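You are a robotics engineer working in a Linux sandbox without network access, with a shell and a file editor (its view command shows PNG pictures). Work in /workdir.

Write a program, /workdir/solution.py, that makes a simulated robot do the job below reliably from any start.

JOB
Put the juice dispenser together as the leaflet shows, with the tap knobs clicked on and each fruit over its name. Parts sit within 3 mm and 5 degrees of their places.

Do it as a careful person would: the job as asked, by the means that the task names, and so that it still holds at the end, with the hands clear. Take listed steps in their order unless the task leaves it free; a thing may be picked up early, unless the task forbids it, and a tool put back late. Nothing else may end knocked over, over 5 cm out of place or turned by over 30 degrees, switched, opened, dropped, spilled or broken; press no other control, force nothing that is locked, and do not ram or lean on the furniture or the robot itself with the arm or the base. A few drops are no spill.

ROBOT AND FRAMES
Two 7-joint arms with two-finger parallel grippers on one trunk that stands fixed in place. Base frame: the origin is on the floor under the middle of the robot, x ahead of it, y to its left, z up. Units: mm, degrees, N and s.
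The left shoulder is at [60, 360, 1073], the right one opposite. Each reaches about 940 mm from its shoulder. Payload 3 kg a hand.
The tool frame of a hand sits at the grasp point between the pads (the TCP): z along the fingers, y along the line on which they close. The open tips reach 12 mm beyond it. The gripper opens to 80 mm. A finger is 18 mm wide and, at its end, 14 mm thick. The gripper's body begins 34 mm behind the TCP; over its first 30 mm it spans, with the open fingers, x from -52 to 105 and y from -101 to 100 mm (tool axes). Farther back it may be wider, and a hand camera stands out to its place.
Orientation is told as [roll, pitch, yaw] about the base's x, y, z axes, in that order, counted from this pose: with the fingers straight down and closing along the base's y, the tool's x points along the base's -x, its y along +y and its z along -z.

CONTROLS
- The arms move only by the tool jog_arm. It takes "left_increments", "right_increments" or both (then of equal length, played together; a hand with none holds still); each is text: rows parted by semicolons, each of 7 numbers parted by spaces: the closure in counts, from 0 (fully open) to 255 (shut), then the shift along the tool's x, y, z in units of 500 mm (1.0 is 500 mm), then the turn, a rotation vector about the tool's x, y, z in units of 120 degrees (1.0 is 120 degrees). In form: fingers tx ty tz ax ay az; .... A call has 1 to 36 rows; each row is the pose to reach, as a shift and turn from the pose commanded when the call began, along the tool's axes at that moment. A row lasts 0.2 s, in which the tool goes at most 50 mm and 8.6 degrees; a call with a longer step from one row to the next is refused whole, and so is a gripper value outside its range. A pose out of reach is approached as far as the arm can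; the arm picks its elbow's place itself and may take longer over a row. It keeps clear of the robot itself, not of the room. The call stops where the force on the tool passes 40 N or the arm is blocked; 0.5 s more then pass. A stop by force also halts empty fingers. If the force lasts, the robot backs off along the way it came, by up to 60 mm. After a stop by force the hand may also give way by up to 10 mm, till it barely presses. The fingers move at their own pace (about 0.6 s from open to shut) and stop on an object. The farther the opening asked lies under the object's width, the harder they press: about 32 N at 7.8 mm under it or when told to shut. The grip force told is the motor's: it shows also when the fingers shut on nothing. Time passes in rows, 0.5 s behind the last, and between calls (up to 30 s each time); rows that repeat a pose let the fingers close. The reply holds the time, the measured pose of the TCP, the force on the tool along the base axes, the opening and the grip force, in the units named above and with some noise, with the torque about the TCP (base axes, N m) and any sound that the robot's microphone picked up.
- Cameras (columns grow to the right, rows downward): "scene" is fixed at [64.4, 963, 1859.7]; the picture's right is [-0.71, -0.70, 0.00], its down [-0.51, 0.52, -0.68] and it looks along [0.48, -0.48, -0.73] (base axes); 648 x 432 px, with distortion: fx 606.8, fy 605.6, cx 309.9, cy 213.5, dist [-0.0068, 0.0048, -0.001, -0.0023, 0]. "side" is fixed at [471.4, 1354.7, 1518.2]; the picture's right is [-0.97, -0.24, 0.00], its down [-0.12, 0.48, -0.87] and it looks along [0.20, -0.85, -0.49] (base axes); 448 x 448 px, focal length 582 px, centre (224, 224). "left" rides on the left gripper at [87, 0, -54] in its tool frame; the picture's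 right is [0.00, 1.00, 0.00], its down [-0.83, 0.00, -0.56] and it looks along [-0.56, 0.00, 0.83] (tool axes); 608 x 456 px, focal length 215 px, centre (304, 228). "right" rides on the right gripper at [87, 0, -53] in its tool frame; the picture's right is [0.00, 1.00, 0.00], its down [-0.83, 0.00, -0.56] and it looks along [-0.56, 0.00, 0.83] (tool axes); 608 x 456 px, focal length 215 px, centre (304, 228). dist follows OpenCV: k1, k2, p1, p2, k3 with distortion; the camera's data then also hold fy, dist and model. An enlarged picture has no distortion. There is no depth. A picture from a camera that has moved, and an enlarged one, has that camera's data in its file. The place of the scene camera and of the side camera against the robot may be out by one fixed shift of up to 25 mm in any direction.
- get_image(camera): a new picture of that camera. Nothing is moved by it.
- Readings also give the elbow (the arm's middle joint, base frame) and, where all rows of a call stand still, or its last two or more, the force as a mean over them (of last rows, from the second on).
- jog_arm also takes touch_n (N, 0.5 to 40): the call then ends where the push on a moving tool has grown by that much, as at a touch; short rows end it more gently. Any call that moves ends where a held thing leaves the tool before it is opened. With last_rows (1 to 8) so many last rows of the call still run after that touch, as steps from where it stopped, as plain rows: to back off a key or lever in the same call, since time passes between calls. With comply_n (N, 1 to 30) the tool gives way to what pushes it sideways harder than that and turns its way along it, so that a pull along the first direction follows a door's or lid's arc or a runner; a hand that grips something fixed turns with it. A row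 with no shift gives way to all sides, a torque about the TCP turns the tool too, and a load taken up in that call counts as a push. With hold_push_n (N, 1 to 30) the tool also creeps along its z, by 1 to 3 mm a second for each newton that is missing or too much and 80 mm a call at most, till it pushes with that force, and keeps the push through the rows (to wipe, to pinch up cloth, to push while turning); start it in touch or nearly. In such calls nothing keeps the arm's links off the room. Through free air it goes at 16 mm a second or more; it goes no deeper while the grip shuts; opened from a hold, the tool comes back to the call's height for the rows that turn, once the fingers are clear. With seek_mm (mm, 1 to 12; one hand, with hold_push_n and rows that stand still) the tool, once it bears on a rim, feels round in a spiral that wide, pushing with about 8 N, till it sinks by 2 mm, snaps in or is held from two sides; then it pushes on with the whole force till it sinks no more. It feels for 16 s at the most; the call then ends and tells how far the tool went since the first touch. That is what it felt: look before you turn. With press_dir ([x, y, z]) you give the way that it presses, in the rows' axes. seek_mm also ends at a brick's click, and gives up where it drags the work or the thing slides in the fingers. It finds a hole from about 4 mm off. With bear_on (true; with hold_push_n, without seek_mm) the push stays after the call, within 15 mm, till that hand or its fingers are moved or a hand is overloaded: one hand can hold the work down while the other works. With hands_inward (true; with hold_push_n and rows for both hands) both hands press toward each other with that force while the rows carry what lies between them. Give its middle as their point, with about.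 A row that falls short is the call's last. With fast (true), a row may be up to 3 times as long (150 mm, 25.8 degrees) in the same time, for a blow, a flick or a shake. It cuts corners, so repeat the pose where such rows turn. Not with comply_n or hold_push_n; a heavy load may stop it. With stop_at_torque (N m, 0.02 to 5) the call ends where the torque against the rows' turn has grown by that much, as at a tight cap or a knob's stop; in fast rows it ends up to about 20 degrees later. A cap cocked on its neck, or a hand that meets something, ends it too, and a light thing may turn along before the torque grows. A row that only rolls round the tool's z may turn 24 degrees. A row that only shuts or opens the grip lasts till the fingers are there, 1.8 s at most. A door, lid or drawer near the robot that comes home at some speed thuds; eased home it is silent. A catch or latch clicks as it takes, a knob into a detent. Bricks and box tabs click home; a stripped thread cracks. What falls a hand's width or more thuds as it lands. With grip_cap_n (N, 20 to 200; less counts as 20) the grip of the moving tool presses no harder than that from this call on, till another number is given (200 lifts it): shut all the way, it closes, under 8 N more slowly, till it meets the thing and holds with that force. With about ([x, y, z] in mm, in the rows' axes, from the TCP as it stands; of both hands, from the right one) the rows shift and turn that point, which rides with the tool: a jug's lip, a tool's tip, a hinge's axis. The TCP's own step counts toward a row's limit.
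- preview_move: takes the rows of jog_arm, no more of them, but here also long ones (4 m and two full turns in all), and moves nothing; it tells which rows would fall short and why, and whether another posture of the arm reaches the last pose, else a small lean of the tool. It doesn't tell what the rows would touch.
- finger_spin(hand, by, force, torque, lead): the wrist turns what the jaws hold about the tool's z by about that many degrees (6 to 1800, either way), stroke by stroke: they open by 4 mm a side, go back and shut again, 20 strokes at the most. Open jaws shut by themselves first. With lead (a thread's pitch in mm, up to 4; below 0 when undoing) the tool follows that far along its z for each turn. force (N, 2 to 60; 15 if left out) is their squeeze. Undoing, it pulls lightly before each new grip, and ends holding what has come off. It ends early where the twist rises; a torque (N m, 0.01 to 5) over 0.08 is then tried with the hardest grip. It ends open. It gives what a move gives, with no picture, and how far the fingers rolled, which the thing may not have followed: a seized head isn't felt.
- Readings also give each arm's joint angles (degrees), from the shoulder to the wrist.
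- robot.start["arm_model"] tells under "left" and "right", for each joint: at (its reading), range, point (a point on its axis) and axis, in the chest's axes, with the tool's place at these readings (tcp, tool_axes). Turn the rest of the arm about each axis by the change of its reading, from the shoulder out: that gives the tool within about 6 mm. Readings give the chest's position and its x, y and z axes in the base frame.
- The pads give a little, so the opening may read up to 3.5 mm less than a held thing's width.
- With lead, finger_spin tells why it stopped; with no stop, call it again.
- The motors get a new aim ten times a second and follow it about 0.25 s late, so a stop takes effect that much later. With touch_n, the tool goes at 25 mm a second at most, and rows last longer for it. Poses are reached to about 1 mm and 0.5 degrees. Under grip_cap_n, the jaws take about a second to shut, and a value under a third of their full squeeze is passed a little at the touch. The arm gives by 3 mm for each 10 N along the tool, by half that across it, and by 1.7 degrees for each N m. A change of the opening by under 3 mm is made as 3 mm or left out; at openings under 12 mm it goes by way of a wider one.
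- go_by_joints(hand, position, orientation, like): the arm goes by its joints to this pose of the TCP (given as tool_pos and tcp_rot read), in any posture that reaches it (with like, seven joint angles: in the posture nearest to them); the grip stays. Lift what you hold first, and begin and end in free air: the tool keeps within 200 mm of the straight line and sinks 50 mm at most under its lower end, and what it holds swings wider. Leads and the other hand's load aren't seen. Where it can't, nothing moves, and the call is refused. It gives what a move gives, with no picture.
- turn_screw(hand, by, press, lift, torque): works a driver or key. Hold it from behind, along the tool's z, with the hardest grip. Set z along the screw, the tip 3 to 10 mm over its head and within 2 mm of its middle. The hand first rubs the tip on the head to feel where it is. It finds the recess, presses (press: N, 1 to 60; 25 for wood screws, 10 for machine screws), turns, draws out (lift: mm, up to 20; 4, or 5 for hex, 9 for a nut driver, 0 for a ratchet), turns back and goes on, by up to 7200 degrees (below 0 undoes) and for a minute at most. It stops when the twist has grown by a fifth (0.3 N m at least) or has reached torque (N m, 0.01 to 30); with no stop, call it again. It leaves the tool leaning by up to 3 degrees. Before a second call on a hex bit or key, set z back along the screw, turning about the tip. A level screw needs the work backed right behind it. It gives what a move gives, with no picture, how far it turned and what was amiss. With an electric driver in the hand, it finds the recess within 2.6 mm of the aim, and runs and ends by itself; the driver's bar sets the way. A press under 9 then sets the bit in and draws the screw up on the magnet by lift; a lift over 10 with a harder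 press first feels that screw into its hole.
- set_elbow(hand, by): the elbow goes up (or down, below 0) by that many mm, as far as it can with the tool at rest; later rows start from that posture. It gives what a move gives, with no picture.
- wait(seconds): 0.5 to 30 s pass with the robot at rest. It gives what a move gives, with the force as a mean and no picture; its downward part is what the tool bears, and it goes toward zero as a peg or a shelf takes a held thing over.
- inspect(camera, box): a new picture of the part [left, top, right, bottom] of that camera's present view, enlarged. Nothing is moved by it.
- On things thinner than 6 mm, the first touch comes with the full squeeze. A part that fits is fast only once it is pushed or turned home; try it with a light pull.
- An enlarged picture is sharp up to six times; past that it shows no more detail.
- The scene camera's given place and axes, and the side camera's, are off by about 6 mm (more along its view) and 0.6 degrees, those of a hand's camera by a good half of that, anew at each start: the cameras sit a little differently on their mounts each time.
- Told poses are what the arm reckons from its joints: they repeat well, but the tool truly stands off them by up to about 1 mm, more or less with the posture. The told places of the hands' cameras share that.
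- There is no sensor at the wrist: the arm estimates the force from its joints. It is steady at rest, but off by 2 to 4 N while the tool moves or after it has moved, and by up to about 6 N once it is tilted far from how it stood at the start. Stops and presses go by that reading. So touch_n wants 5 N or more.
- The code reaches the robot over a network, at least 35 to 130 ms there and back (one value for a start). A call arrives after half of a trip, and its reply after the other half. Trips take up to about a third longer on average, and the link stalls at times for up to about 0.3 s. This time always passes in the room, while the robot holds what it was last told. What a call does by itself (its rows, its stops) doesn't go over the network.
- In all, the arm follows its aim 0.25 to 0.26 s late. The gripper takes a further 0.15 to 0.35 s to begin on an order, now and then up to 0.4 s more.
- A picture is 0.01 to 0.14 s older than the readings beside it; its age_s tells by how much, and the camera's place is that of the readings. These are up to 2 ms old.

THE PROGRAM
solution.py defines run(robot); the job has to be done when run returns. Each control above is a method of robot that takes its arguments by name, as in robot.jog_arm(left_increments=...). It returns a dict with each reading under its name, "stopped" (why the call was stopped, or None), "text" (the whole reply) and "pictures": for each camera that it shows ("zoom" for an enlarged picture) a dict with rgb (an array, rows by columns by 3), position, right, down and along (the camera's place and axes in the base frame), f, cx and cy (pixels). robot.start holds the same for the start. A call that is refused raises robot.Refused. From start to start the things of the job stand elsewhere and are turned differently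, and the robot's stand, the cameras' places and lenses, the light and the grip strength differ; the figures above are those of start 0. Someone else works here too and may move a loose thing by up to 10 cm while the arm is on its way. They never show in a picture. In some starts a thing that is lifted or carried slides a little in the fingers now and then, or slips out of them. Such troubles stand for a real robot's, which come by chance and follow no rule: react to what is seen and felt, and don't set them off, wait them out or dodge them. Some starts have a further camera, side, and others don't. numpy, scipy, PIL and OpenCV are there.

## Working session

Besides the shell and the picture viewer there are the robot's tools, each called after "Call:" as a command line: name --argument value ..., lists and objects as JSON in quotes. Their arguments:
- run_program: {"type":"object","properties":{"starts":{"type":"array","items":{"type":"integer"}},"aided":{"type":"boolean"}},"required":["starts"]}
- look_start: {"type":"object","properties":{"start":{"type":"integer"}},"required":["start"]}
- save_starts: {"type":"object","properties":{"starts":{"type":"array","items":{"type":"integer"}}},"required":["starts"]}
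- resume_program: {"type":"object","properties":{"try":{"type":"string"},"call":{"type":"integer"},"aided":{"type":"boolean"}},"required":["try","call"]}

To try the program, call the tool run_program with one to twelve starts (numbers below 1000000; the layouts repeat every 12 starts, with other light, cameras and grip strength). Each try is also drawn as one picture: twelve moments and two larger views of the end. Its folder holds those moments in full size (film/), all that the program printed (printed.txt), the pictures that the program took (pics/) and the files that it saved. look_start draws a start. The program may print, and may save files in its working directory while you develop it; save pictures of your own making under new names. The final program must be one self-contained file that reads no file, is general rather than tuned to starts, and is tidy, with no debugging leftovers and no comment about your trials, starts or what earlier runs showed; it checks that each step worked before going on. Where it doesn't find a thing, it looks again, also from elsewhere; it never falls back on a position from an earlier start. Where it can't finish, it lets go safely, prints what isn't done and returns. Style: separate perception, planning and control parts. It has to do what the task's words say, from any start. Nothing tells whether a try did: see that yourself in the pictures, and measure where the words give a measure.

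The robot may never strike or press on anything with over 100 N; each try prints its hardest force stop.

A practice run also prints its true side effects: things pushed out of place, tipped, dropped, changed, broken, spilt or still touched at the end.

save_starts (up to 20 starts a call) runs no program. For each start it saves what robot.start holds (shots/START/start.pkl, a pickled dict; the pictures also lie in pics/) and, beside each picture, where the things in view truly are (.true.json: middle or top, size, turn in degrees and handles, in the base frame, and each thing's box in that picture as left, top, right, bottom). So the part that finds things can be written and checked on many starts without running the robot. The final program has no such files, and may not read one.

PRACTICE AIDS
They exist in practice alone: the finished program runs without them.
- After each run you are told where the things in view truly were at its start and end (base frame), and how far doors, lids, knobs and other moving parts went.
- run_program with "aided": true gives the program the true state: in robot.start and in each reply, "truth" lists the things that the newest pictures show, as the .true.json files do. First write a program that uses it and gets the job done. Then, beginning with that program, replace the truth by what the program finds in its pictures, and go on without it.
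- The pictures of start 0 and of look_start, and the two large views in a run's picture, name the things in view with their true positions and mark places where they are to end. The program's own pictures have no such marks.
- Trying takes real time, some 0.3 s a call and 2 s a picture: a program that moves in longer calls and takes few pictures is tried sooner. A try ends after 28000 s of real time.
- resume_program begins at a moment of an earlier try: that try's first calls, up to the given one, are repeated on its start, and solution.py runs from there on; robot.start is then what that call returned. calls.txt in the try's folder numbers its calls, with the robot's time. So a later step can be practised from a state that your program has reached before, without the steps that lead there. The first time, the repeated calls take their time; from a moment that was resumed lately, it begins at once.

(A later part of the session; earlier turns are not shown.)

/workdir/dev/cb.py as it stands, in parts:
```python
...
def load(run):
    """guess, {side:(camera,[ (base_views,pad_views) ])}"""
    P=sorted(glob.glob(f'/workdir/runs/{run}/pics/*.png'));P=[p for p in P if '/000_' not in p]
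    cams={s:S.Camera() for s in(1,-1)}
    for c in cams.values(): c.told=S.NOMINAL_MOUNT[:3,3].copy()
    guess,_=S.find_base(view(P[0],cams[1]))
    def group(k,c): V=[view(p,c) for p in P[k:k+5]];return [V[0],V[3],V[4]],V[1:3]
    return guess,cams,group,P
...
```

```bash
cd /workdir && cp dev/solution_035.py solution.py && cat dev/src/50_planning.py; ls runs/036_start80 runs/036_start80/film
```

```text
# ======================================================================================
# Planning. A stance is the tool's x, y, z, heading, lean and roll: the camera lies toward the
# heading, and the fingers lean that way. The heading is not wrapped, as the wrist has stops.
# ======================================================================================

FLIP = np.diag([1.0, -1.0, -1.0])
LEANS = (-40, -30, -20, -10, 0, 12, 22, 30, 38, 44, 50, 58, 64)
HEADING_STEP = 15
PLAY_COSTS = ((7.0, 0.0), (4.0, 1.0))
SURVEY_SPOTS = [[(55, 340), (-110, 340)], [(-110, 500), (55, 480), (-130, 220), (80, 220), (-130, 60)],
                [(0, 60), (230, 300), (230, 80)]]
FARTHEST_LOOKOUT, SEARCH_HEIGHT = 80, 440
STOPOVER_AREA = lattice(np.arange(-170, 41, 15), np.arange(210, 461, 15), [0])
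UPPER_ARM, FOREARM, FOREARM_KINK = 326.6, 392.8, 12.1
EASY_STRETCH, FULL_STRETCH = 660.0, 708.0
REST_JOINTS = [-25, 15, 0, 98, 0, 66]


def shoulder(side):
    return np.array([60.0, 360.0 * side, 1073.0])


def tool_pose(stance):
    return make_pose(stance[:3], turn("ZYX", [stance[3], -stance[4], stance[5]]) @ FLIP)


def stance_of(pose, side):
    heading, pitch, roll = Rotation.from_matrix(pose[:3, :3] @ FLIP).as_euler("ZYX", degrees=True)
    midway = azimuth(pose[:3, 3] - shoulder(side)) + 135 * side
    return np.r_[pose[:3, 3], midway + wrap(heading - midway), -pitch, roll]


def raised(stance, height):
    return stance + [0, 0, height, 0, 0, 0]


def wrist_of(pose, side):
    """Where the wrist joint is, and the way from the last link's axis to it."""
    along = pose[:3, 2]
    link = pose[:3, 3] - 207 * along
    way = unit(np.cross(along, np.cross(shoulder(side) - link, along)))
    return link + 88 * way, way


def stretch(stance, side):
    return np.linalg.norm(wrist_of(tool_pose(stance), side)[0] - shoulder(side))


def strain(stance, side):
    """How awkward a stance is for an arm; infinite if it is out of reach."""
    pose = tool_pose(stance)
    wrist, way = wrist_of(pose, side)
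    outward = wrist - shoulder(side)
    length = np.linalg.norm(outward)
    if length > FULL_STRETCH or abs(stance[4]) > 65 or abs(stance[5]) > 25:
        return np.inf
    heading = side * (stance[3] - azimuth(stance[:3] - shoulder(side)))
    twist = abs(heading - 135 + wrap(side * azimuth(way @ pose[:3, :3]) - heading + 180))
    droop = np.degrees(np.arccos((length ** 2 + FOREARM ** 2 - UPPER_ARM ** 2) / (2 * length * FOREARM)))
    bend = angle_between(pose[:3, 2], outward) - droop - FOREARM_KINK
    swing = 90 - angle_between(np.cross(pose[:3, 2], outward), UP)
    if twist > 153 or bend < -24:
        return np.inf
    excesses = [(length - EASY_STRETCH) / 25, (twist - 138) / 12, (5 - bend) / 15,
                abs(swing) / (16 + max(bend, 0) / 2), abs(stance[5]) / 10]
    return (np.maximum(excesses, 0) ** 2).sum()


def drawn_in(stance, side, limit):
    """The stance moved toward the shoulder until the arm is stretched no farther than the limit."""
    stance = np.array(stance, float)
    while stretch(stance, side) > limit:
        stance[:2] += 5 * unit(shoulder(side)[:2] - stance[:2])
    return stance


def lookout(eye, heading, lean, side):
    """The stance that puts the hand's camera at the eye point, or as near to it as is easy."""
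    stance = np.r_[0, 0, 0, heading, lean, 0]
    return drawn_in(np.r_[eye - to_world(tool_pose(stance), NOMINAL_MOUNT[:3, 3]), stance[3:]], side, 690)


def viewpoints(base, spot):
    """Three points high over a spot, on its side away from the dispenser."""
    x, y, _ = to_local(base, spot)
    away = base[:3, :3] @ unit(np.array([x - 75, y - np.clip(y, -110, 110), 0]))
    return [spot + SEARCH_HEIGHT * UP + reach * turn("z", angle) @ away
            for reach, angle in ((40, 0), (150, 55), (150, -55))]


def rest_stance(stance, side):
    return np.array([650, 635 * side, 1080, side * np.clip(side * stance[3], 45, 200), 0, 0])


@lru_cache(maxsize=None)
def hand_points(opening):
    return np.vstack([solid.skin(4 if solid.high[2] > -30 else 7 if solid.high[2] > -65 else 14)
                      for solid in hand_shape(opening).solids])


class Relief:
    """The heights of all that stands on the table: what a hand must clear on its way up and down."""

    CELL, CELLS = 1.5, 1100
    ROOM_COSTS = ((18, 0.0), (10, 0.4), (6, 1.2), (3, 3.0), (1, 7.0))
    TRAVEL_COSTS = ((24, 0), (12, 30), (6, 70))
    HEADROOM, WRIST_RADIUS = 16, 66

    def __init__(self, scene, without=()):
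        self.corner = scene.base[:2, 3] - self.CELL * self.CELLS / 2
        self.heights = np.full((self.CELLS, self.CELLS), scene.table, np.float32)
        for thing in scene.things + scene.unseen:
            if thing not in without:
                points = to_world(thing.pose, thing.kind.shape.skin(1.4))
                np.maximum.at(self.heights, self.cells(points), points[:, 2])
        self.maps = {}

    def cells(self, points):
        return tuple(np.clip((points[:, :2] - self.corner) / self.CELL + 0.5, 0, self.CELLS - 1).astype(int).T)

    def widened(self, room):
        """The greatest height within room mm of each cell."""
        if room not in self.maps:
            disc = cv2.getStructuringElement(cv2.MORPH_ELLIPSE, (2 * round(room / self.CELL) + 1,) * 2)
            self.maps[room] = cv2.dilate(self.heights, disc)
        return self.maps[room]

    def surface(self, spot, spacing, overhang):
        """Points around a spot over which a thing may lie, if its middle can overhang its support that far."""
        points = spot + lattice(*[np.arange(-280, 280, spacing)] * 2, [0])
        low, high = (self.widened(room)[self.cells(points)] for room in (0, overhang))
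        return np.vstack([np.c_[points[:, :2], low], np.c_[points[:, :2], high][high > low + 20]])

    def depth(self, points, room):
        """How far the points must rise to clear everything within room mm beside them."""
        return (self.widened(room)[self.cells(points)] - points[:, 2]).max()

    def wrist_depth(self, pose, side):
        return self.depth(wrist_of(pose, side)[0][None], self.WRIST_RADIUS) + self.WRIST_RADIUS

    def crowding(self, pose, opening):
        """The cost of a tight passage straight down to this tool pose; infinite if there is none."""
        local = hand_points(opening)
        points, body = to_world(pose, local), local[:, 2:] < -20
        for room, cost in self.ROOM_COSTS:
            if self.depth(points - UP * body * min(room - 1, 5), room) < 0.3:
                return cost
        return np.inf

    def roomiest(self, spots, level):
        """A spot, toward the middle of those given, that lies well away from all that rises above a level."""
        room = self.CELL * cv2.distanceTransform((self.heights < level + 1).astype(np.uint8), cv2.DIST_L2, 5)
        merits = np.minimum(room[self.cells(spots)], 110) - 0.2 * np.linalg.norm(spots - spots.mean(0), axis=1)
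        return spots[merits.argmax()]

    def route(self, start, end, side, load=None):
        """Stances that take a hand up, across and down again; a load is kept low where there is room."""
        points = np.vstack([hand_points(FULL_OPENING), hand_points(20)])
        if load:
            points = np.vstack([hand_points(load.hold.opening(4)), to_world(load.grip, load.kind.shape.skin(6))])
        count = int(max(np.linalg.norm(end[:2] - start[:2]) / 24, np.linalg.norm(end[3:] - start[3:]) / 7.5)) + 1
        limit = max(685, stretch(start, side), stretch(end, side))
        stances = np.array([drawn_in(stance, side, limit) for stance in np.linspace(start, end, 3 * count + 1)])
        swept = [to_world(tool_pose(stance), points) for stance in stances]
        options = []
        for room, cost in self.TRAVEL_COSTS if load else self.TRAVEL_COSTS[:1]:
            levels = stances[:, 2] + [self.depth(places, room) + self.HEADROOM for places in swept]
            levels = np.maximum(maximum_filter1d(levels, 7)[::3], min(start[2], end[2]) if load else stances[::3, 2])
            levels[[0, -1]] = np.maximum(levels[[0, -1]], [start[2], end[2]])
            levels = np.minimum(np.maximum.accumulate(levels), np.maximum.accumulate(levels[::-1])[::-1])
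            options.append((levels.max() + cost, levels))
        stances[::3, 2] = min(options, key=lambda option: option[0])[1]
        return [*stances[::3], end]


def jaws_at(pads, axes, width, floor):
    """The tool pose that has the middle of its pads at a point, or as near to it as the floor allows."""
    lowest = floor + 1.5 + np.abs(axes[2]) @ [PAD_HALF_WIDTH, width / 2 + 20, PAD_HALF_WIDTH]
    return make_pose([*pads[:2], max(pads[2], lowest)] - PAD_MIDDLE * axes[:, 2], axes)


def leaning(closing):
    """The tool's axes at each lean, for jaws that close along this direction."""
    ahead = unit(np.cross(UP, closing))
    return np.column_stack([ahead, closing, np.cross(ahead, closing)]) @ turn("y", np.array(LEANS)[:, None])


def grasps(kind, pose, hold):
    """Tool poses at which the jaws, closing about level, can take a thing that rests at this pose."""
    floor = kind.shape.heights(pose).min()
    if hold.spin is None:
        level = np.cross(pose[:3, 2], UP) @ pose[:3, :3] if tilt(pose) > 1 else [0, 1]
        spins = azimuth(level) + np.arange(0, 360, 180 if tilt(pose) % 160 > 20 else kind.period % 360 or HEADING_STEP)
    else:
        spins = hold.spin + np.array([0, 180])
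    offsets = set(itertools.product((hold.aside, -hold.aside), (hold.along, -hold.along)))
    for frame in (pose @ make_pose(axes=turn("z", spin)) for spin in spins):
        for axes, offset in itertools.product(leaning(frame[:3, 0]), offsets) if abs(frame[2, 0]) < 0.25 else ():
            pads = to_world(frame, [*offset, hold.tip + PAD_HALF_WIDTH * np.abs(pose[:3, 2] @ axes).sum()])
            yield jaws_at(pads, axes, hold.width, floor)


def snatches(shape, pose):
    """Rough holds with their tool poses, wherever level jaws meet two opposed spots near the top of a thing."""
    points = to_world(pose, shape.skin(1 + shape.span / 80))
    reach = 4 + shape.span / 3.5
    for yaw, ahead in itertools.product(range(0, 180, HEADING_STEP), np.linspace(-reach, reach, 5)):
        frame = make_pose(points.mean(0), turn("z", yaw)) @ make_pose([ahead, 0, 0])
        strip = to_local(frame, points)
        strip = strip[np.abs(strip[:, 0]) < PAD_HALF_WIDTH]
        if len(strip) < 20:
            continue
        strip = strip[strip[:, 2] > strip[:, 2].max() - 24]
        low, high = strip[:, 1].min(), strip[:, 1].max()
        near, far = strip[strip[:, 1] < low + 0.8, ::2], strip[strip[:, 1] > high - 0.8, ::2]
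        skew = np.linalg.norm(near[:, None] - far, axis=2).min() / max(high - low, 1)
        off_pad, height = (near.mean(0) + far.mean(0)) / 2
        if 2 < high - low < FULL_OPENING - 8 and skew < 0.55 and abs(off_pad) < 6.5:
            hold = Hold(round(high - low), 0, cost=4 + 4 * skew + abs(ahead) / 12, rough=True)
            pads = to_world(frame, [0, (low + high) / 2, height + 1])
            for axes in (*leaning(frame[:3, 1]), *leaning(-frame[:3, 1])):
                yield hold, jaws_at(pads, axes, hold.width, points[:, 2].min())


def placings(kind, grip, pose):
    """Tool poses that bring a part, held at the pose grip in the tool frame, to a pose or its like."""
    start = 0 if kind.period else 90 - azimuth(grip[1, :3])
    spins = turn("z", start + np.arange(0, 360, kind.period or HEADING_STEP)[:, None])
    tool = inverse(grip)
    heights = pose[2, :3] @ spins @ tool[:3, :3]
    for spin in spins[(np.abs(heights[:, 1]) < 0.25) & (heights[:, 2] < -0.1)]:
        yield pose @ make_pose(axes=spin) @ tool


def set_downs(kind, grip, pose):
    """Tool poses at which a part can be let go to come to rest at a pose, each with the angle that it rocks back by."""
    shape, floor = kind.shape, kind.shape.heights(pose).min()
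    for tool, angle in itertools.product(placings(kind, grip, pose), (0, 12, -12, 24, -24, 36, -36)):
        rocked, farther = (shape.resting(tool @ make_pose(axes=turn("y", angle * k)) @ grip, floor) for k in (1, 2))
        release = rocked @ inverse(grip)
        if to_world(farther, shape.middle)[2] >= to_world(rocked, shape.middle)[2] and release[2, 2] < -0.4:
            yield release, abs(angle)


def sidestep(pose, hold):
    """How far from their place the fingers must come down to get at the wall of a toppled part."""
    return np.r_[30 * pose[:2, 2] * (hold.aside > 0 and tilt(pose) > 45), 0]


def way_out(scene, thing):
    """How far to the front a part that lies under a tap must be drawn before it can be lifted."""
    points, depths = to_world(thing.pose, thing.kind.shape.skin(3)), [0]
    for bowl in scene.of(BOWL):
        x, y, z = (to_local(bowl.pose, points) - [*TAP_AXIS, 0]).T
        depths.extend(x[(np.abs(y) < 18) & (z < -40) & (x < 25) & bowl.fixed] + 19)
    return -max(depths) * scene.base[:3, 0]


def corner_first(tool, kind, seat):
    """Tool poses that lead a box into a loose, sharp-edged socket: by a corner, then a side, then all of it.

    The tool pose given is the one at the seat. Sideways strokes push the socket into line on the way.
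    """
    corner = seat @ make_pose(kind.shape.low + kind.entry * UP)
    steps = [(2.5, 2.5, 4, 7, -4.5), (2.5, 2.5, -3, 7, -4.5), (-1.5, 2.5, -3, 7, -4.5), (-1.5, 2.5, -3, 7, 0),
             (2.5, 2.5, -3, 7, 0), (1.5, -2, -3, 7, 0), (1.5, -1.7, -4, 0, 0), (0, 0, -5, 0, 0)]
    return [nudged(shifted(tool, kind.entry * UP), np.r_[step[:3], np.radians(step[3:]), 0], corner) for step in steps]


@dataclass(order=True)
class Access:
    """A stance at a part, how far the jaws may open there, and how awkward it is."""

    cost: float
    stance: np.ndarray = field(compare=False)
    opening: float = field(compare=False)

    def plus(self, cost):
        return replace(self, cost=self.cost + cost)


@dataclass(eq=False)
class Goal:
    """A pose to bring a part to: its seat, or a stopover with the cost of the onward way."""

    pose: np.ndarray
    onward: float = 0


@dataclass
class Move:
    """A way to take a part, held at the pose grip in the tool frame, to a goal."""

    side: int
    hold: Hold
    grip: np.ndarray
    pick: Access
    goal: Goal
    place: Access

    @property
    def cost(self):
        crossing = max(-self.side * self.pick.stance[1], -self.side * self.place.stance[1], 0) / 80
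        return self.hold.cost + self.pick.cost + self.place.cost + self.goal.onward + crossing

    def is_like(self, other):
        change = np.abs(self.pick.stance - other.pick.stance)
        return self.side == other.side and self.hold == other.hold and np.all(change < [25, 25, 25, 20, 15, 15])


def pose_key(pose):
    return *np.round(pose[:3, 3] + 0.01), *np.round(pose[:3, :2] * 50 + 0.01).ravel()


def handiest(options, stance):
    """The least awkward access for a hand that comes from this stance, or None."""
    return min((option.plus(((option.stance[3] - stance[3]) / 110) ** 2) for option in options
                if option.cost < np.inf), default=None)


class Planner:
    """Chooses how to take one thing and how to put it down."""

    FAIR_COST, STOPOVER_COST = 15.0, 4.0

    def __init__(self, scene, kind, without=()):
        self.scene, self.kind, self.relief = scene, kind, Relief(scene, without)
        self.rated, self.placed = {}, {}

    def access(self, pose, side, hold):
        """Rate a tool pose together with the way down to it."""
        key = side, hold.width, pose_key(pose)
        if key not in self.rated:
            stance, options = stance_of(pose, side), []
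            cost = max(strain(stance, side), strain(raised(stance, 110), side))
            sunk = max(self.relief.wrist_depth(pose, side), 0)
            for play, extra in PLAY_COSTS if cost < np.inf and sunk < 15 else ():
                opening = hold.opening(play)
                options.append(Access(cost + sunk / 3 + extra + self.relief.crowding(pose, opening), stance, opening))
            self.rated[key] = min(options, default=Access(np.inf, stance, 0))
        return self.rated[key]

    def twisting(self, pose, side, hold, seat):
        """Rate a tool pose at a seat together with the twist that the part gets there."""
        options = [self.access(spun(pose, seat[:3, 3], way * self.kind.twist), side, hold) for way in (0, 1, -1)]
        return replace(options[0], cost=np.mean([option.cost for option in options]))

    def picks(self, pose, rough=False):
        """The ways to take the thing at a pose, each as side, hold, grip and access."""
        kind, shape, poses, picks = self.kind, self.kind.shape, [pose], []
        if kind.two_way and tilt(pose) > 45:
            poses.append(nudged(pose, [0, 0, 0, 0, np.pi, 0], pose @ make_pose(shape.middle)))
        if rough:
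            options = [(pose, hold, tool) for hold, tool in snatches(shape, pose)]
        else:
            options = [(pose, hold, tool) for pose in poses for hold in kind.holds for tool in grasps(kind, pose, hold)]
        for (pose, hold, tool), side in itertools.product(options, (1, -1)):
            pick = self.access(tool, side, hold)
            pick = replace(pick, cost=max(pick, self.access(shifted(tool, sidestep(pose, hold)), side, hold)).cost)
            if pick.cost < np.inf:
                hand = to_world(tool, hand_points(pick.opening))
                lifts = range(0, 50, 8) if rough or tilt(pose) > 20 else [0]
                if all(shape.distance(to_local(pose, hand + lift * UP)).min() > 2.5 for lift in lifts):
                    pick = pick.plus(((pick.stance[4] - kind.lean) / 40) ** 2)
                    picks.append((side, hold, inverse(tool) @ pose, pick))
        return sorted(picks, key=lambda pick: pick[1].cost + pick[3].cost)[:16 if rough else None]

    def places(self, side, hold, grip, goal):
        """The accesses at which a hand with this grip can leave the thing at a goal."""
        key = side, hold, pose_key(grip), goal
        if key not in self.placed:
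            if goal.onward:
                options = [self.access(tool, side, hold).plus(angle / 8)
                           for tool, angle in set_downs(self.kind, grip, goal.pose)
                           if not sidestep(goal.pose, hold).any()]
            else:
                options = [self.twisting(tool, side, hold, goal.pose) for tool in placings(self.kind, grip, goal.pose)]
            self.placed[key] = [option for option in options if option.cost < np.inf]
        return self.placed[key]

    def moves(self, picks, goals):
        """The ways on from these picks to one of the goals, best first."""
        moves = [Move(side, hold, grip, pick, goal, handiest(self.places(side, hold, grip, goal), pick.stance))
                 for side, hold, grip, pick in picks for goal in goals if goal.onward or not hold.rough]
        return sorted((move for move in moves if move.place), key=lambda move: move.cost)

    def stopovers(self, rests):
        """These rests at a free spot on either side, squared to the arm, where the thing can be taken anew."""
        for side in (1, -1):
            spot = self.relief.roomiest(to_world(self.scene.base, STOPOVER_AREA * [1, side, 1]), self.scene.table)
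            for rest, yaw in itertools.product(rests, range(0, 360, 90)):
                yield make_pose(spot, turn("z", azimuth(spot - shoulder(side)) + yaw)) @ rest

    def removals(self, pose, picks):
        """The moves that take the thing, as it lies, to a free spot."""
        shape = self.kind.shape
        rest = shape.resting(shifted(pose, -to_world(pose, shape.middle)), 0)
        return self.moves(picks, [Goal(stop, self.FAIR_COST) for stop in self.stopovers([rest])])

    def plan(self, pose, seat):
        """The first moves of the ways from a pose to the seat, best first; stopovers serve to turn a part over."""
        picks, goals = self.picks(pose), [Goal(seat)]
        moves = self.moves(picks, goals)
        if moves and moves[0].cost < self.FAIR_COST:
            return moves
        picks += self.picks(pose, rough=True)
        stops = [(stop, self.picks(stop)) for stop in self.stopovers(self.kind.rests) if picks]
        for level in (2, 3, 4):
            onward = [(stop, self.moves(picks_there, goals)) for stop, picks_there in stops]
            goals[1:] = [Goal(stop, ways[0].cost + self.STOPOVER_COST) for stop, ways in onward if ways]
            moves = self.moves(picks, goals)
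            if moves and moves[0].cost < level * self.FAIR_COST:
                break
        return moves or self.removals(pose, picks)


def hindrances(scene, thing):
    """The loose neighbours that keep the hands from a thing; first those whose removal would be enough."""
    def distance(other):
        return other.kind.shape.distance(to_local(other.pose, [thing.middle]))[0]

    def freed_by(others):
        planner = Planner(scene, thing.kind, [thing, *others])
        return bool(planner.picks(thing.pose) or planner.picks(thing.pose, rough=True))

    near = [other for other in scene.things if other is not thing and not other.fixed and other.kind.holds
            and (other.fallen or not other.kind.stand) and distance(other) < 120]
    return sorted(near, key=lambda other: (not freed_by([other]), distance(other))) if freed_by(near) else []
runs/036_start80:
calls.txt
film
film.png
printed.txt
solution.py

runs/036_start80/film:
00_0s.png
01_56s.png
02_90s.png
03_127s.png
04_178s.png
05_226s.png
06_318s.png
07_395s.png
08_554s.png
09_758s.png
10_843s.png
11_958s.png
```

View /workdir/runs/036_start80/film.png

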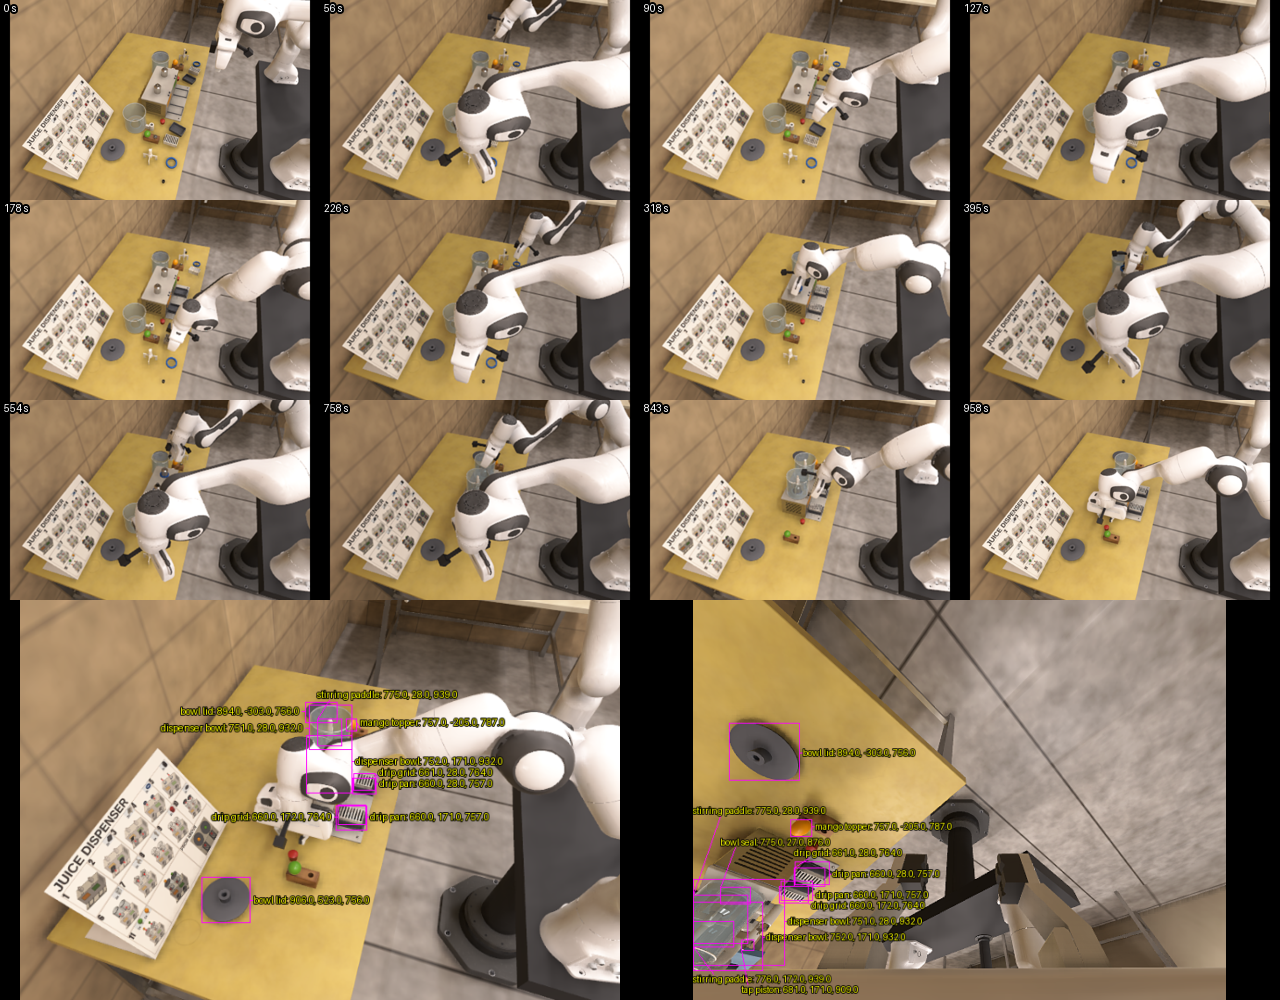

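```bash
cd /workdir && cat dev/src/20_models.py | sed -n 1,400p | grep -n -A32 "def hand_shape"; cat runs/035_start82/printed.txt; python3 - <<'EOF'
L=[l.split() for l in open('/workdir/runs/035_start82/calls.txt')]
t=0;o=[]
for l in L:
    d=float(l[1])-t;t=float(l[1])
    o.append({'jog_arm':f'{d:.1f}','inspect':f'I({l[0]})','preview_move':f'\nP({l[0]})','go_by_joints':'J','get_image':'G'}.get(l[3],l[3]))
print(' '.join(o))
EOF
```

```text
87:def hand_shape(opening):
88-    """The jaws with the gripper's body, its camera and the last link."""
89-    return Shape(jaws_shape(opening).solids + [
90-        Box((-24, 24), (-102, 102), (-116, -70)), Box((-52, -22), (-17, 17), (-84, -46)),
91-        Box((-32, 32), (-35, 35), (-105, -70)), Box((-38, 38), (-92, 92), (-148, -105)),
92-        Box((74, 106), (-14, 14), (-81, -57)), Box((80, 98), (-14, 14), (-57, -48)),
93-        Box((22, 76), (-8, 8), (-95, -66)), Lathe([(0, -270), (48, -270), (48, -105), (0, -105)])])
94-
95-
96-def pad_edges():
97-    """The dark pads' borders as the hand's own camera sees them with the jaws wide open."""
98-    edges = []
99-    for side in (1, -1):
100-        edges += [Line((9.4, side * 49.25, -5.2), (9.4, side * 49.25, 9.8)),
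101-                  Line((9.4, side * 48.15, -5.3), (-8.2, side * 48.15, -5.3)),
102-                  Line((-8.2, side * 40.5, -5.3), (-8.2, side * 48, -5.3))]
103-    return Shape([], edges)
104-
105-
106-@dataclass(frozen=True)
107-class Hold:
108-    """A way to hold a part: the jaws close on this width, with their tips this high above its foot.
109-
110-    They close at the angle spin to the part's x axis (None: any), and may stand off its axis,
111-    aside (as they close) or along (across that). The cost ranks the holds. A rough hold is taken
112-    anywhere on a fallen part, only to move it into the open.
113-    """
114-
115-    width: float
116-    tip: float
117-    spin: float = None
118-    aside: float = 0
119-    along: float = 0
seal: it is no longer where it was
2.4 1.6 G 2.7 I(5) I(6) I(7) 3.8 I(9) 3.8 I(11) 12.1 4.0 I(14) I(15) I(16) 3.8 I(18) 3.8 I(20) 
P(21) 3.6 I(23) 
P(24) 2.4 I(26) 9.0 
P(28) 3.7 I(30) 
P(31) 2.3 I(33) 7.3 
P(35) 2.4 I(37) 5.2 
P(39) 5.9 I(41) 2.4 I(43) 1.2 1.0 1.0 1.7 1.6 1.2 2.7 I(51) 2.0 1.0 0.9 1.8 1.6 1.2 1.3 1.6 1.4 I(61) 7.0 1.6 
P(64) 5.7 I(66) 2.4 1.0 1.0 I(70) 1.1 1.8 1.6 1.1 2.9 I(76) 2.0 0.9 1.8 1.6 1.2 1.4 1.5 1.4 I(85) 6.5 1.6 
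P(88) 5.1 I(90) 2.1 1.0 1.0 I(94) 1.4 1.0 0.9 1.6 2.1 1.1 3.5 I(102) I(103) 1.4 7.0 2.0 1.5 1.2 2.2 1.4 1.3 1.4 I(113) 6.5 1.4 
P(116) 4.3 I(118) 2.1 1.0 0.9 I(122) 1.4 1.0 1.0 1.5 2.2 1.2 3.9 I(130) I(131) 1.4 1.0 1.0 7.0 2.0 1.6 1.2 2.1 1.4 1.4 1.4 I(143) 7.1 1.4 
P(146) 5.5 1.5 I(149) 2.2 1.0 0.9 I(153) 1.8 1.4 
P(156) 2.2 I(158) 
P(159) 2.3 I(161) 2.0 1.0 1.0 I(165) 1.0 1.0 1.8 1.1 1.1 5.3 I(172) 2.9 1.0 1.0 1.5 1.6 1.6 1.6 1.5 1.6 1.6 1.6 1.1 1.4 1.4 I(187) 3.7 1.0 1.0 1.0 1.9 1.6 1.6 1.5 1.6 1.6 1.6 1.5 1.6 1.6 1.6 1.5 1.6 1.6 1.6 1.4 1.5 1.4 I(210) 8.1 1.6 
P(213) 5.5 1.6 I(216) 1.9 I(218) 1.0 1.0 1.0 1.7 1.7 1.1 5.6 1.0 I(227) 1.8 1.6 1.7 1.6 1.6 1.5 1.6 1.6 1.5 1.2 1.6 1.4 I(240) 3.8 1.0 0.9 1.0 2.0 1.6 1.5 1.6 1.6 1.5 1.6 1.6 1.5 1.6 1.6 1.6 1.6 1.5 1.4 1.4 1.3 I(262) 7.9 1.4 
P(265) 4.2 I(267) 2.0 1.0 1.0 I(271) 1.1 1.0 0.9 1.8 1.6 1.2 5.4 1.6 I(280) 1.7 1.0 0.9 1.9 2.4 2.3 2.4 2.4 2.4 2.4 2.3 2.4 1.6 1.6 1.5 1.4 1.4 1.4 I(299) 7.0 1.7 
P(302) 3.9 I(304) 2.1 1.0 1.0 I(308) 1.1 0.9 1.0 1.9 1.6 1.1 5.5 I(316) 1.7 1.1 1.0 1.9 2.3 2.4 2.4 2.4 2.3 2.4 2.4 2.4 2.3 2.4 1.6 1.6 1.5 1.4 1.4 1.4 I(337) 6.9 1.6 
P(340) 4.7 I(342) 1.4 1.0 0.9 I(346) 1.1 2.2 1.5 1.2 4.7 I(352) 1.6 1.0 1.2 2.1 1.6 1.2 1.6 1.3 I(361) 6.5 1.0 
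P(364) 4.8 I(366) 1.3 1.0 0.9 I(370) 1.1 1.0 0.9 2.2 1.6 1.2 4.6 I(378) 1.8 1.0 2.1 1.6 1.3 1.6 1.4 I(386) 6.7 1.0 
P(389) 3.3 I(391) 1.6 I(393) 1.2 1.0 0.9 2.2 1.5 1.2 5.5 2.2 I(402) 1.8 1.0 1.0 2.4 1.5 1.2 1.6 1.3 I(411) 6.6 1.7 
P(414) 3.4 I(416) 1.4 1.0 I(419) 1.2 0.9 1.0 2.2 1.6 1.2 5.5 1.9 I(428) 1.8 1.0 0.9 2.4 1.6 1.2 1.5 1.4 I(437) 7.6 1.5 J 
P(441) 4.3 I(443) 1.6 1.0 0.9 I(447) 1.1 1.0 1.0 2.2 1.6 1.5 4.6 I(455) I(456) 1.3 0.9 1.0 1.6 3.1 3.2 3.2 3.2 3.2 3.1 3.2 3.2 3.2 3.2 3.2 3.1 1.2 1.4 1.5 I(476) 7.7 1.3 J 
P(480) 4.3 I(482) 1.6 1.0 0.9 I(486) 1.1 0.9 1.0 2.2 1.6 1.5 4.5 I(494) I(495) 1.2 1.0 0.9 1.6 3.2 3.2 3.2 3.2 3.1 3.2 3.2 3.1 3.2 3.2 3.2 1.6 1.3 1.5 1.4 I(515) 7.7 1.4 
P(518) 5.2 I(520) 1.7 0.9 1.0 I(524) 1.1 0.9 1.0 2.2 1.6 1.1 4.1 I(532) 2.4 I(534) I(535) 1.3 0.9 1.0 1.6 1.6 1.5 1.6 1.6 1.5 1.6 1.4 1.6 1.4 I(549) 7.3 1.5 
P(552) 5.7 I(554) 1.6 1.0 I(557) 1.1 0.9 1.0 2.0 2.1 1.2 3.8 I(565) I(566) 1.3 0.9 1.0 1.9 1.6 1.5 1.6 1.6 1.7 1.3 1.6 1.4 I(579) 6.8 1.3 J 
P(583) 5.1 1.6 I(586) 1.7 1.0 I(589) 1.1 1.0 0.9 1.8 1.6 1.2 5.5 1.4 I(598) 1.7 0.9 1.0 1.8 1.6 1.1 1.4 1.6 1.4 I(608) 6.7 1.6 
P(611) 5.3 0.8 I(614) 1.7 1.0 0.9 I(618) 1.0 1.0 1.0 1.8 1.7 1.2 5.5 1.4 I(627) 2.1 I(629) 1.8 1.0 1.0 1.7 1.6 1.2 1.4 1.6 1.3 I(639) 
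P(640) 3.7 I(642) 1.4 0.9 1.0 I(646) 1.1 0.9 1.0 2.6 2.1 1.5 5.6 1.6 I(655) I(656) 1.2 1.0 0.9 2.6 1.6 1.2 1.4 1.5 1.4 I(666) 6.9 2.6 
P(669) 4.3 I(671) 1.5 1.0 1.0 I(675) 1.0 1.0 1.0 2.5 1.9 1.6 5.5 2.0 I(684) I(685) 1.2 1.0 2.6 1.5 1.2 1.4 1.4 1.3 I(694) 5.7 2.4 I(697) I(698) I(699) 5.5 2.0 J
```

View /workdir/runs/036_start80/film/11_958s.png

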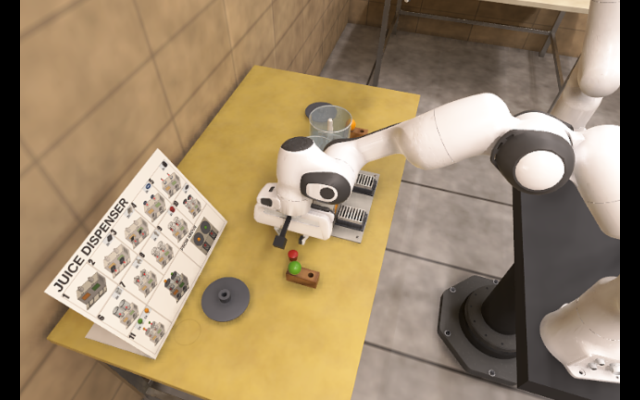

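```bash
cd /workdir && cmp solution.py dev/solution_035.py && echo "solution is 035" && diff -rq dev/src dev/src_035; ls runs | tail -4; cat > solution.py <<'EOF'
def run(robot):
    print("\n".join(l for l in robot.start["text"].split("\n") if not l.startswith("chest")))
EOF
```

```text
solution is 035
035_start81
035_start82
035_start83
036_start80
```

Call:
resume_program --try "035_start82" --call 575

```text
start 82: the program ran to its end; ended at 1000 s after 0 calls; force stops 1, the hardest at 40 N; side effects: twin knob lime is still touched; picture: runs/037_start82/film.png
truly, at the start (base frame, mm): drip pan middle [635.0, 192.0, 751.0], turned -93.0 degrees; drip grid middle [631.0, 269.0, 754.0], turned -88.0 degrees; bowl seal middle [611.0, 355.0, 746.0], turned -92.0 degrees; paddle bearing middle [574.0, 436.0, 748.0], turned -58.0 degrees; dispenser bowl middle [826.0, 240.0, 802.0], turned -90.0 degrees; stirring paddle middle [704.0, 432.0, 790.0], turned -85.0 degrees; bowl lid middle [873.0, 412.0, 756.0], turned -101.0 degrees; tap piston middle [713.0, 305.0, 769.0], turned -90.0 degrees; mango topper middle [757.0, -305.0, 787.0], turned -90.0 degrees; drip pan middle [633.0, -229.0, 751.0], turned -90.0 degrees; drip grid middle [637.0, -312.0, 754.0], turned -90.0 degrees; bowl seal middle [597.0, -392.0, 746.0], turned -84.0 degrees; paddle bearing middle [674.0, -366.0, 748.0], turned -121.0 degrees; dispenser bowl middle [826.0, -240.0, 802.0], turned -90.0 degrees; stirring paddle middle [714.0, -442.0, 790.0], turned -84.0 degrees; bowl lid middle [844.0, -431.0, 756.0], turned -94.0 degrees
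truly, at the end (base frame, mm): drip pan middle [660.0, 71.0, 757.0], turned -90.0 degrees; drip grid middle [660.0, 71.0, 764.0], turned -90.0 degrees; bowl seal middle [775.0, 71.0, 876.0], turned -90.0 degrees; paddle bearing middle [775.0, 72.0, 928.0], turned -73.0 degrees; dispenser bowl middle [750.0, 72.0, 932.0], turned -89.0 degrees; stirring paddle middle [775.0, 71.0, 939.0], turned -90.0 degrees; bowl lid middle [873.0, 412.0, 756.0], turned -101.0 degrees; tap piston middle [679.0, 71.0, 908.0], turned -90.0 degrees; mango topper middle [757.0, -305.0, 787.0], turned -90.0 degrees; drip pan middle [659.0, -72.0, 757.0], turned -90.0 degrees; drip grid middle [660.0, -72.0, 764.0], turned -90.0 degrees; bowl seal middle [775.0, -72.0, 876.0], turned -86.0 degrees; paddle bearing middle [775.0, -72.0, 928.0], turned -122.0 degrees; dispenser bowl middle [750.0, -73.0, 934.0], turned -91.0 degrees; stirring paddle middle [775.0, -72.0, 939.0], turned 0.0 degrees; bowl lid middle [844.0, -431.0, 756.0], turned -94.0 degrees
time: 999.6
left_tool_pos: [648.3, 634.6, 1079.2]
left_tcp_rot: [0.1, 0.0, -0.1]
left_ft_force: [-1.9, 0.4, 1.2]
left_torque: [-0.2, -0.24, 0.07]
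left_width: 41.8
left_grasp_force: 0.0
left_joint angles: [3.3, 20.4, -32.9, 93.6, 11.6, 69.4, -32.2]
left_elbow: [237.0, 395.1, 1345.2]
right_tool_pos: [679.1, -71.7, 946.4]
right_tcp_rot: [-0.2, -30.8, 15.4]
right_ft_force: [-6.4, -4.5, 21.7]
right_torque: [0.17, -0.19, 0.04]
right_width: 26.6
right_grasp_force: 33.5
right_joint angles: [54.0, 26.6, -27.7, 117.6, 21.7, 9.2, -3.9]
right_elbow: [213.0, -215.0, 1322.8]
right joints allow a turn about the tool's z of: [150.0, -260.0]
heard: snap
stops so far: 1, the hardest at 40 N
```

```bash
cd /workdir && cp dev/solution_035.py solution.py && cat build.py && cat dev/ed.py && sed -n 120,260p dev/src/20_models.py | grep -n -A22 "^KNOB\|^class Kind"; ls dev
```

```text
import glob,sys
final=len(sys.argv)>1 and sys.argv[1]=='final'
parts=[open(f).read().strip('\n') for f in sorted(glob.glob('/workdir/dev/src/*.py')) if not(final and '90_' in f)]
s='\n\n\n'.join(parts)+'\n'
if final: s=''.join(l for l in s.splitlines(True) if '# DEV' not in l)
for f in sys.argv[1:]:
    if f.endswith('.py'): s+='\n\n'+open(f).read()
open('/workdir/solution.py','w').write(s);compile(s,'solution.py','exec');print(s.count('\n'),'lines')
import glob
def F(k): return glob.glob(f'/workdir/dev/src/{k}*.py')[0]
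def sub(k,a,b):
    s=open(F(k)).read();assert s.count(a)==1,(k,a,s.count(a));open(F(k),'w').write(s.replace(a,b))
def between(k,a,b,new):
    s=open(F(k)).read();assert s.count(a)==1,(k,a,s.count(a));i=s.index(a);j=s.index(b,i+1) if b else len(s);open(F(k),'w').write(s[:i]+new+s[j:])
14:class Kind:
15-    """One sort of thing: how it looks, how it is held, and how it goes into its place.
16-
17-    period: the turn about its axis after which it is the same again (0 if it is round)
18-    stand: how high it stands in a block's hole, if it comes in one
19-    lies: the ways in which it can lie toppled, each as a turn about its axis and a tilt
20-    seat: its place, from the foot of its station's post at table level
21-    entry: how far above the seat it can first touch; lead: how far off its way it still slides in
22-    tight: if it is a push fit, from how far above the seat; press: the push that seats it, in N
23-    twist: how far it is turned to and fro while it is pushed in
24-    halt: how far above the seat the fingers must take a new grip, for the palm to clear the post
25-    lean: how the fingers had best lean for the camera to see it well
26-    soft: it squashes in a firm grip; two_way: either end may be up
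27-    """
28-
29-    name: str
30-    shape: Shape
31-    colour: str
32-    holds: list = ()
33-    count: int = 2
34-    period: float = 0
35-    stand: float = 0
36-    lies: list = ()
--
85:KNOB = Kind("knob", turned((0, 11), (3.2, 11), (3.2, 0), (12, 0), (12, 11), (14, 13), (14, 21.2), (9.3, 25.3),
86-                           (0, 25.5)), "red", [Hold(27.5, 6), Hold(27.5, 11, cost=1)],
87-            lies=[(0, 86), (0, 180)], seat=(*TAP_AXIS, 186), entry=10, tight=5.5, press=30, twist=7)
88-LID = Kind("lid", turned((0, 0), (52, 0), (56, 7), (62, 7), (62, 10), (15, 13), (15, 33), (7.3, 33), (5.35, 31),
89-                         (5.35, 15), (0, 15)), "dark", [Hold(29.5, 15), Hold(29.5, 20, cost=1)],
90-           seat=(0, 0, 248), entry=7, lead=2.5)
91-LIME = Kind("lime", fruit_shape(17.6, 19.1, 32.7), "green", [Hold(34.5, 21)], count=1,
92-            stand=18, lies=[(0, 93)], seat=(0, 0, 263), entry=18, lead=2.5, twist=5)
93-MANGO = Kind("mango", fruit_shape(18.35, 22.6, 36.4), "orange", [Hold(36, 24)], count=1,
94-             stand=18, lies=[(0, 93)], seat=(0, 0, 263), entry=18, lead=2.5, twist=5)
95-
96-# The leaflet's steps: a part and its side, which is 1 for the mango's and -1 for the lime's.
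97-PAIRS = [PAN, GRID, SEAL, BEARING, BOWL, PADDLE, PISTON, KNOB, LID]
98-LEAFLET = [*itertools.product(PAIRS, (1, -1)), (MANGO, 1), (LIME, -1)]
99-
100-CARRIERS = {GRID: PAN, PISTON: BOWL, KNOB: PISTON, MANGO: LID, LIME: LID}
101-FRUITS, AT_WALL = (MANGO, LIME), (PAN, GRID)
102-WITH_PLAY = (*AT_WALL, LID, *FRUITS)
103-SEARCH_ORDER = [LID, PAN, SEAL, KNOB, LIME, MANGO, BOWL, GRID, PADDLE, BLOCK, PISTON, BEARING]
104-
105-
106-@dataclass(eq=False)
107-class Thing:
ba.py
ba1.py
ba2.py
ba3.py
c1.py
c2.py
c3.py
c4.py
c5.py
c6.py
cal.pkl
cb.py
cb2.py
cb3.py
dr.py
dr2.py
drop.py
ds.py
dv.py
e1.py
e2.py
e3.py
e4.py
e5.py
e6.py
e7.py
e8.py
e9.py
ed.py
ends.py
f1.py
f2.py
f3.py
fe.py
fe2.py
g1.py
ih.py
ix.py
layouts.pkl
ld.py
lint.py
mountsC.pkl
mountsR.pkl
mv.py
p1.py
p2.py
p3.py
p4.py
rect.py
res.py
rv.py
sm.py
solution_031.py
solution_035.py
src
src_022
src_024
src_027
src_031
src_035
t1.py
t2.py
t3.py
t4.py
t5.py
t6.py
t7.py
tr.py
xlib.py
```

```bash
cd /workdir && sed -n 160,204p dev/src/20_models.py; cat dev/ld.py | head -30; cat dev/p4.py | head -50; python3 - <<'EOF'
import pickle,glob,numpy as np
from scipy.spatial.transform import Rotation as R
s=pickle.load(open(sorted(glob.glob('/workdir/shots/*/start.pkl'))[0],'rb'))
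m=s['arm_model']['left']; print(m)
EOF
```

```text
    press: float = 8
    twist: float = 0
    halt: float = 0
    lean: float = 22
    soft: bool = False
    two_way: bool = False

    @cached_property
    def rests(self):
        """Its poses at rest on a level top, with its middle over the origin."""
        attitudes = self.lies if self.stand else [(0, 0), *self.lies]
        poses = [make_pose(axes=turn("zy", angles)) @ make_pose(-self.shape.middle) for angles in attitudes]
        return [self.shape.resting(pose, 0) for pose in poses]


PADS = pad_edges()
TAP = Shape([], [Ring(13, 44, TAP_AXIS), Ring(6.8, 42.5, TAP_AXIS)])
BOWL_HULL = turned((0, 0), (61, 0), (61, 125), (0, 125))
GRID_FRAME = Shape([Box((-36, 36), (-24, 24), (27.9, 28))])
BASE = Kind("base", base_shape(), "white", count=1, period=360)
BLOCK = Kind("block", Shape([Box((-42, 42), (-16, 16), (0, 36))]), "brown", period=180)
BOX_LIES = [(0, 90), (90, 90), (0, 180)]
PAN = Kind("drip pan", pan_shape(), "dark",
           [Hold(56, 8.5, 90), Hold(56, 8.5, 90, along=14, cost=0.6), Hold(56, 8.5, 90, along=27, cost=5),
            Hold(2.5, 8.5, 90, aside=26.7, cost=2.5), Hold(2.5, 8.5, 90, aside=26.7, along=14, cost=3),
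            Hold(2.5, 8.5, 0, aside=38.6, cost=5)],
           period=180, lies=BOX_LIES, seat=(-115.4, 0, 6), entry=6)
GRID = Kind("drip grid", grid_shape(), "white",
            [Hold(48, 20, 90), Hold(48, 20, 90, along=12, cost=1), Hold(48, 12, 90, along=24, cost=5),
             Hold(72, 20, 0, cost=5), Hold(72, 12, 0, along=12, cost=5)],
            period=180, lies=BOX_LIES, seat=(-115.4, 0, 10), entry=18)
SEAL = Kind("seal", turned((21.3, 0), (26.5, 0), (28, 1.5), (28, 10), (26, 12), (21.8, 12), (20.3, 10.5),
                           (20.3, 1.5)), "blue", [Hold(55.5, 2.3)],
            seat=(0, 0, 130), entry=50, tight=55, press=24, twist=7, halt=26, soft=True, two_way=True)
BEARING = Kind("bearing", turned((4.3, 0), (6.2, 0), (7, 0.8), (7, 14.7), (6, 16), (4.3, 16), (3.2, 14.8),
                                 (3.2, 1.2)), "black", [Hold(13.5, 2.5), Hold(13.5, 7.5, cost=1.5)],
               lies=[(0, 90)], seat=(0, 0, 180), entry=17, tight=20, press=23, twist=15, two_way=True)
BOWL = Kind("bowl", bowl_shape(), "clear", [Hold(3, 103, aside=58.3)],
            period=360, lies=[(119.7, 90), (-119.7, 90)], seat=(0, 0, 130), entry=13, press=12)
PADDLE = Kind("paddle", paddle_shape(), "white", [Hold(13.5, 81), Hold(13.5, 87, cost=1.5), Hold(13.5, 58)],
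              period=90, lies=[(45, 110)], seat=(0, 0, 149), entry=16, twist=5)
PISTON = Kind("piston", turned((0, 0), (5, 0), (6.6, 2), (6.6, 34), (11, 34), (11, 44.5), (3, 44.5), (3, 53.5),
                               (1.8, 55), (0, 55)), "steel", [Hold(21.5, 35.3)],
              stand=2, lies=[(0, 82.2)], seat=(*TAP_AXIS, 140.7), entry=34, tight=33, press=10, twist=22)
KNOB = Kind("knob", turned((0, 11), (3.2, 11), (3.2, 0), (12, 0), (12, 11), (14, 13), (14, 21.2), (9.3, 25.3),
import sys; sys.path.insert(0,'/workdir/dev')
from xlib import *
def ld(n):
    d=pickle.load(open(n+'.pkl','rb'));d['rgb']=np.array(Image.open(n+'.png').convert('RGB'));return d
def ray(c,u,v):
    d=c['along']+c['right']*(u-c['cx'])/c['f']+c['down']*(v-c['cy'])/c['f'];return d/np.linalg.norm(d)
def onz(c,u,v,z,ax=2):
    d=ray(c,u,v);return c['position']+d*(z-c['position'][ax])/d[ax]
def tri(*obs):
    A=np.zeros((3,3));b=np.zeros(3)
    for c,u,v in obs:
        d=ray(c,u,v);M=np.eye(3)-np.outer(d,d);A+=M;b+=M@c['position']
    return np.linalg.solve(A,b)
np.set_printoptions(precision=2,suppress=True,linewidth=160)
# p4.py N kind... : a part moved by up to 10 cm in a shuffled layout; is there a plan?
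exec(open('/workdir/dev/p3.py').read())
def free(sc,th,pose,room):
    pts=to_world(pose,th.kind.shape.skin(4));R=Relief(sc,[th])
    return R.widened(room)[R.cells(pts)].max()<sc.table+1 and to_local(sc.base,pts)[:,0].min()>-228
def moved(kind,seed):
    rng=np.random.default_rng(seed)
    s=rng.integers(12);st=1 if kind is MANGO else -1 if kind is LIME else rng.choice([1,-1]);sc,th=upto(s,kind,st);sc.things.append(th)
    for _ in range(30):
        pose=shifted(spun(th.pose,th.middle,rng.uniform(-30,30)),turn('z',rng.uniform(0,360))@[rng.uniform(40,100),0,0])
        if free(sc,th,pose,8): th.pose=pose;break
    return s,sc,th,sc.seat(kind,st)
if sys.argv[0].endswith('p4.py'):
 N=int(sys.argv[1])
 for name in sys.argv[2:]:
  kind=[k for k in SEARCH_ORDER if k.name.endswith(name)][0];t=time.time();bad=[];costs=[]
  for i in range(N):
    s,sc,T,seat=moved(kind,i);M=Planner(sc,kind,[T]).plan(T.pose,shifted(seat,kind.halt*UP))
    if M: costs.append(round(M[0].cost))
    else:
        e=Scene(sc.base);e.things=[]
        bad.append(f"{i}/L{s}:{'crowd' if Planner(e,kind).picks(T.pose) else 'reach'}{np.round(T.middle[:2]).astype(int).tolist()}{[h.kind.name for h in hindrances(sc,T)[:1]]}")
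  print(name,len(bad),'/',N,*bad,sorted(costs)[-8:],'%.0fs'%(time.time()-t),flush=True)
{'at': [7.74, 1.26, 5.04, 103.12, -0.13, 75.6, 12.74], 'range': [[-164.0, 164.0], [-99.0, 99.0], [-164.0, 164.0], [6.0, 174.0], [-164.0, 164.0], [-33.0, 179.0], [-209.0, 119.0]], 'point': [[60.0, 360.0, 0.0], [60.0, 360.0, 0.0], [66.9, 359.1, 315.9], [147.3, 340.8, 314.1], [530.0, 253.9, 298.7], [530.0, 253.9, 298.7], [615.9, 234.4, 191.7]], 'axis': [[0.0, 0.0, -1.0], [0.1347, 0.9909, 0.0], [-0.0217, 0.003, -0.9998], [0.2213, 0.9752, -0.0019], [-0.9446, 0.2148, 0.2483], [0.2218, 0.9751, 0.0003], [-0.0004, -0.0002, 1.0]], 'slides': [False, False, False, False, False, False, False], 'tcp': [615.9, 234.5, 91.7], 'tool_axes': [[-1.0, 0.0014, -0.0004], [0.0014, 1.0, 0.0002], [0.0004, 0.0002, -1.0]]}
```

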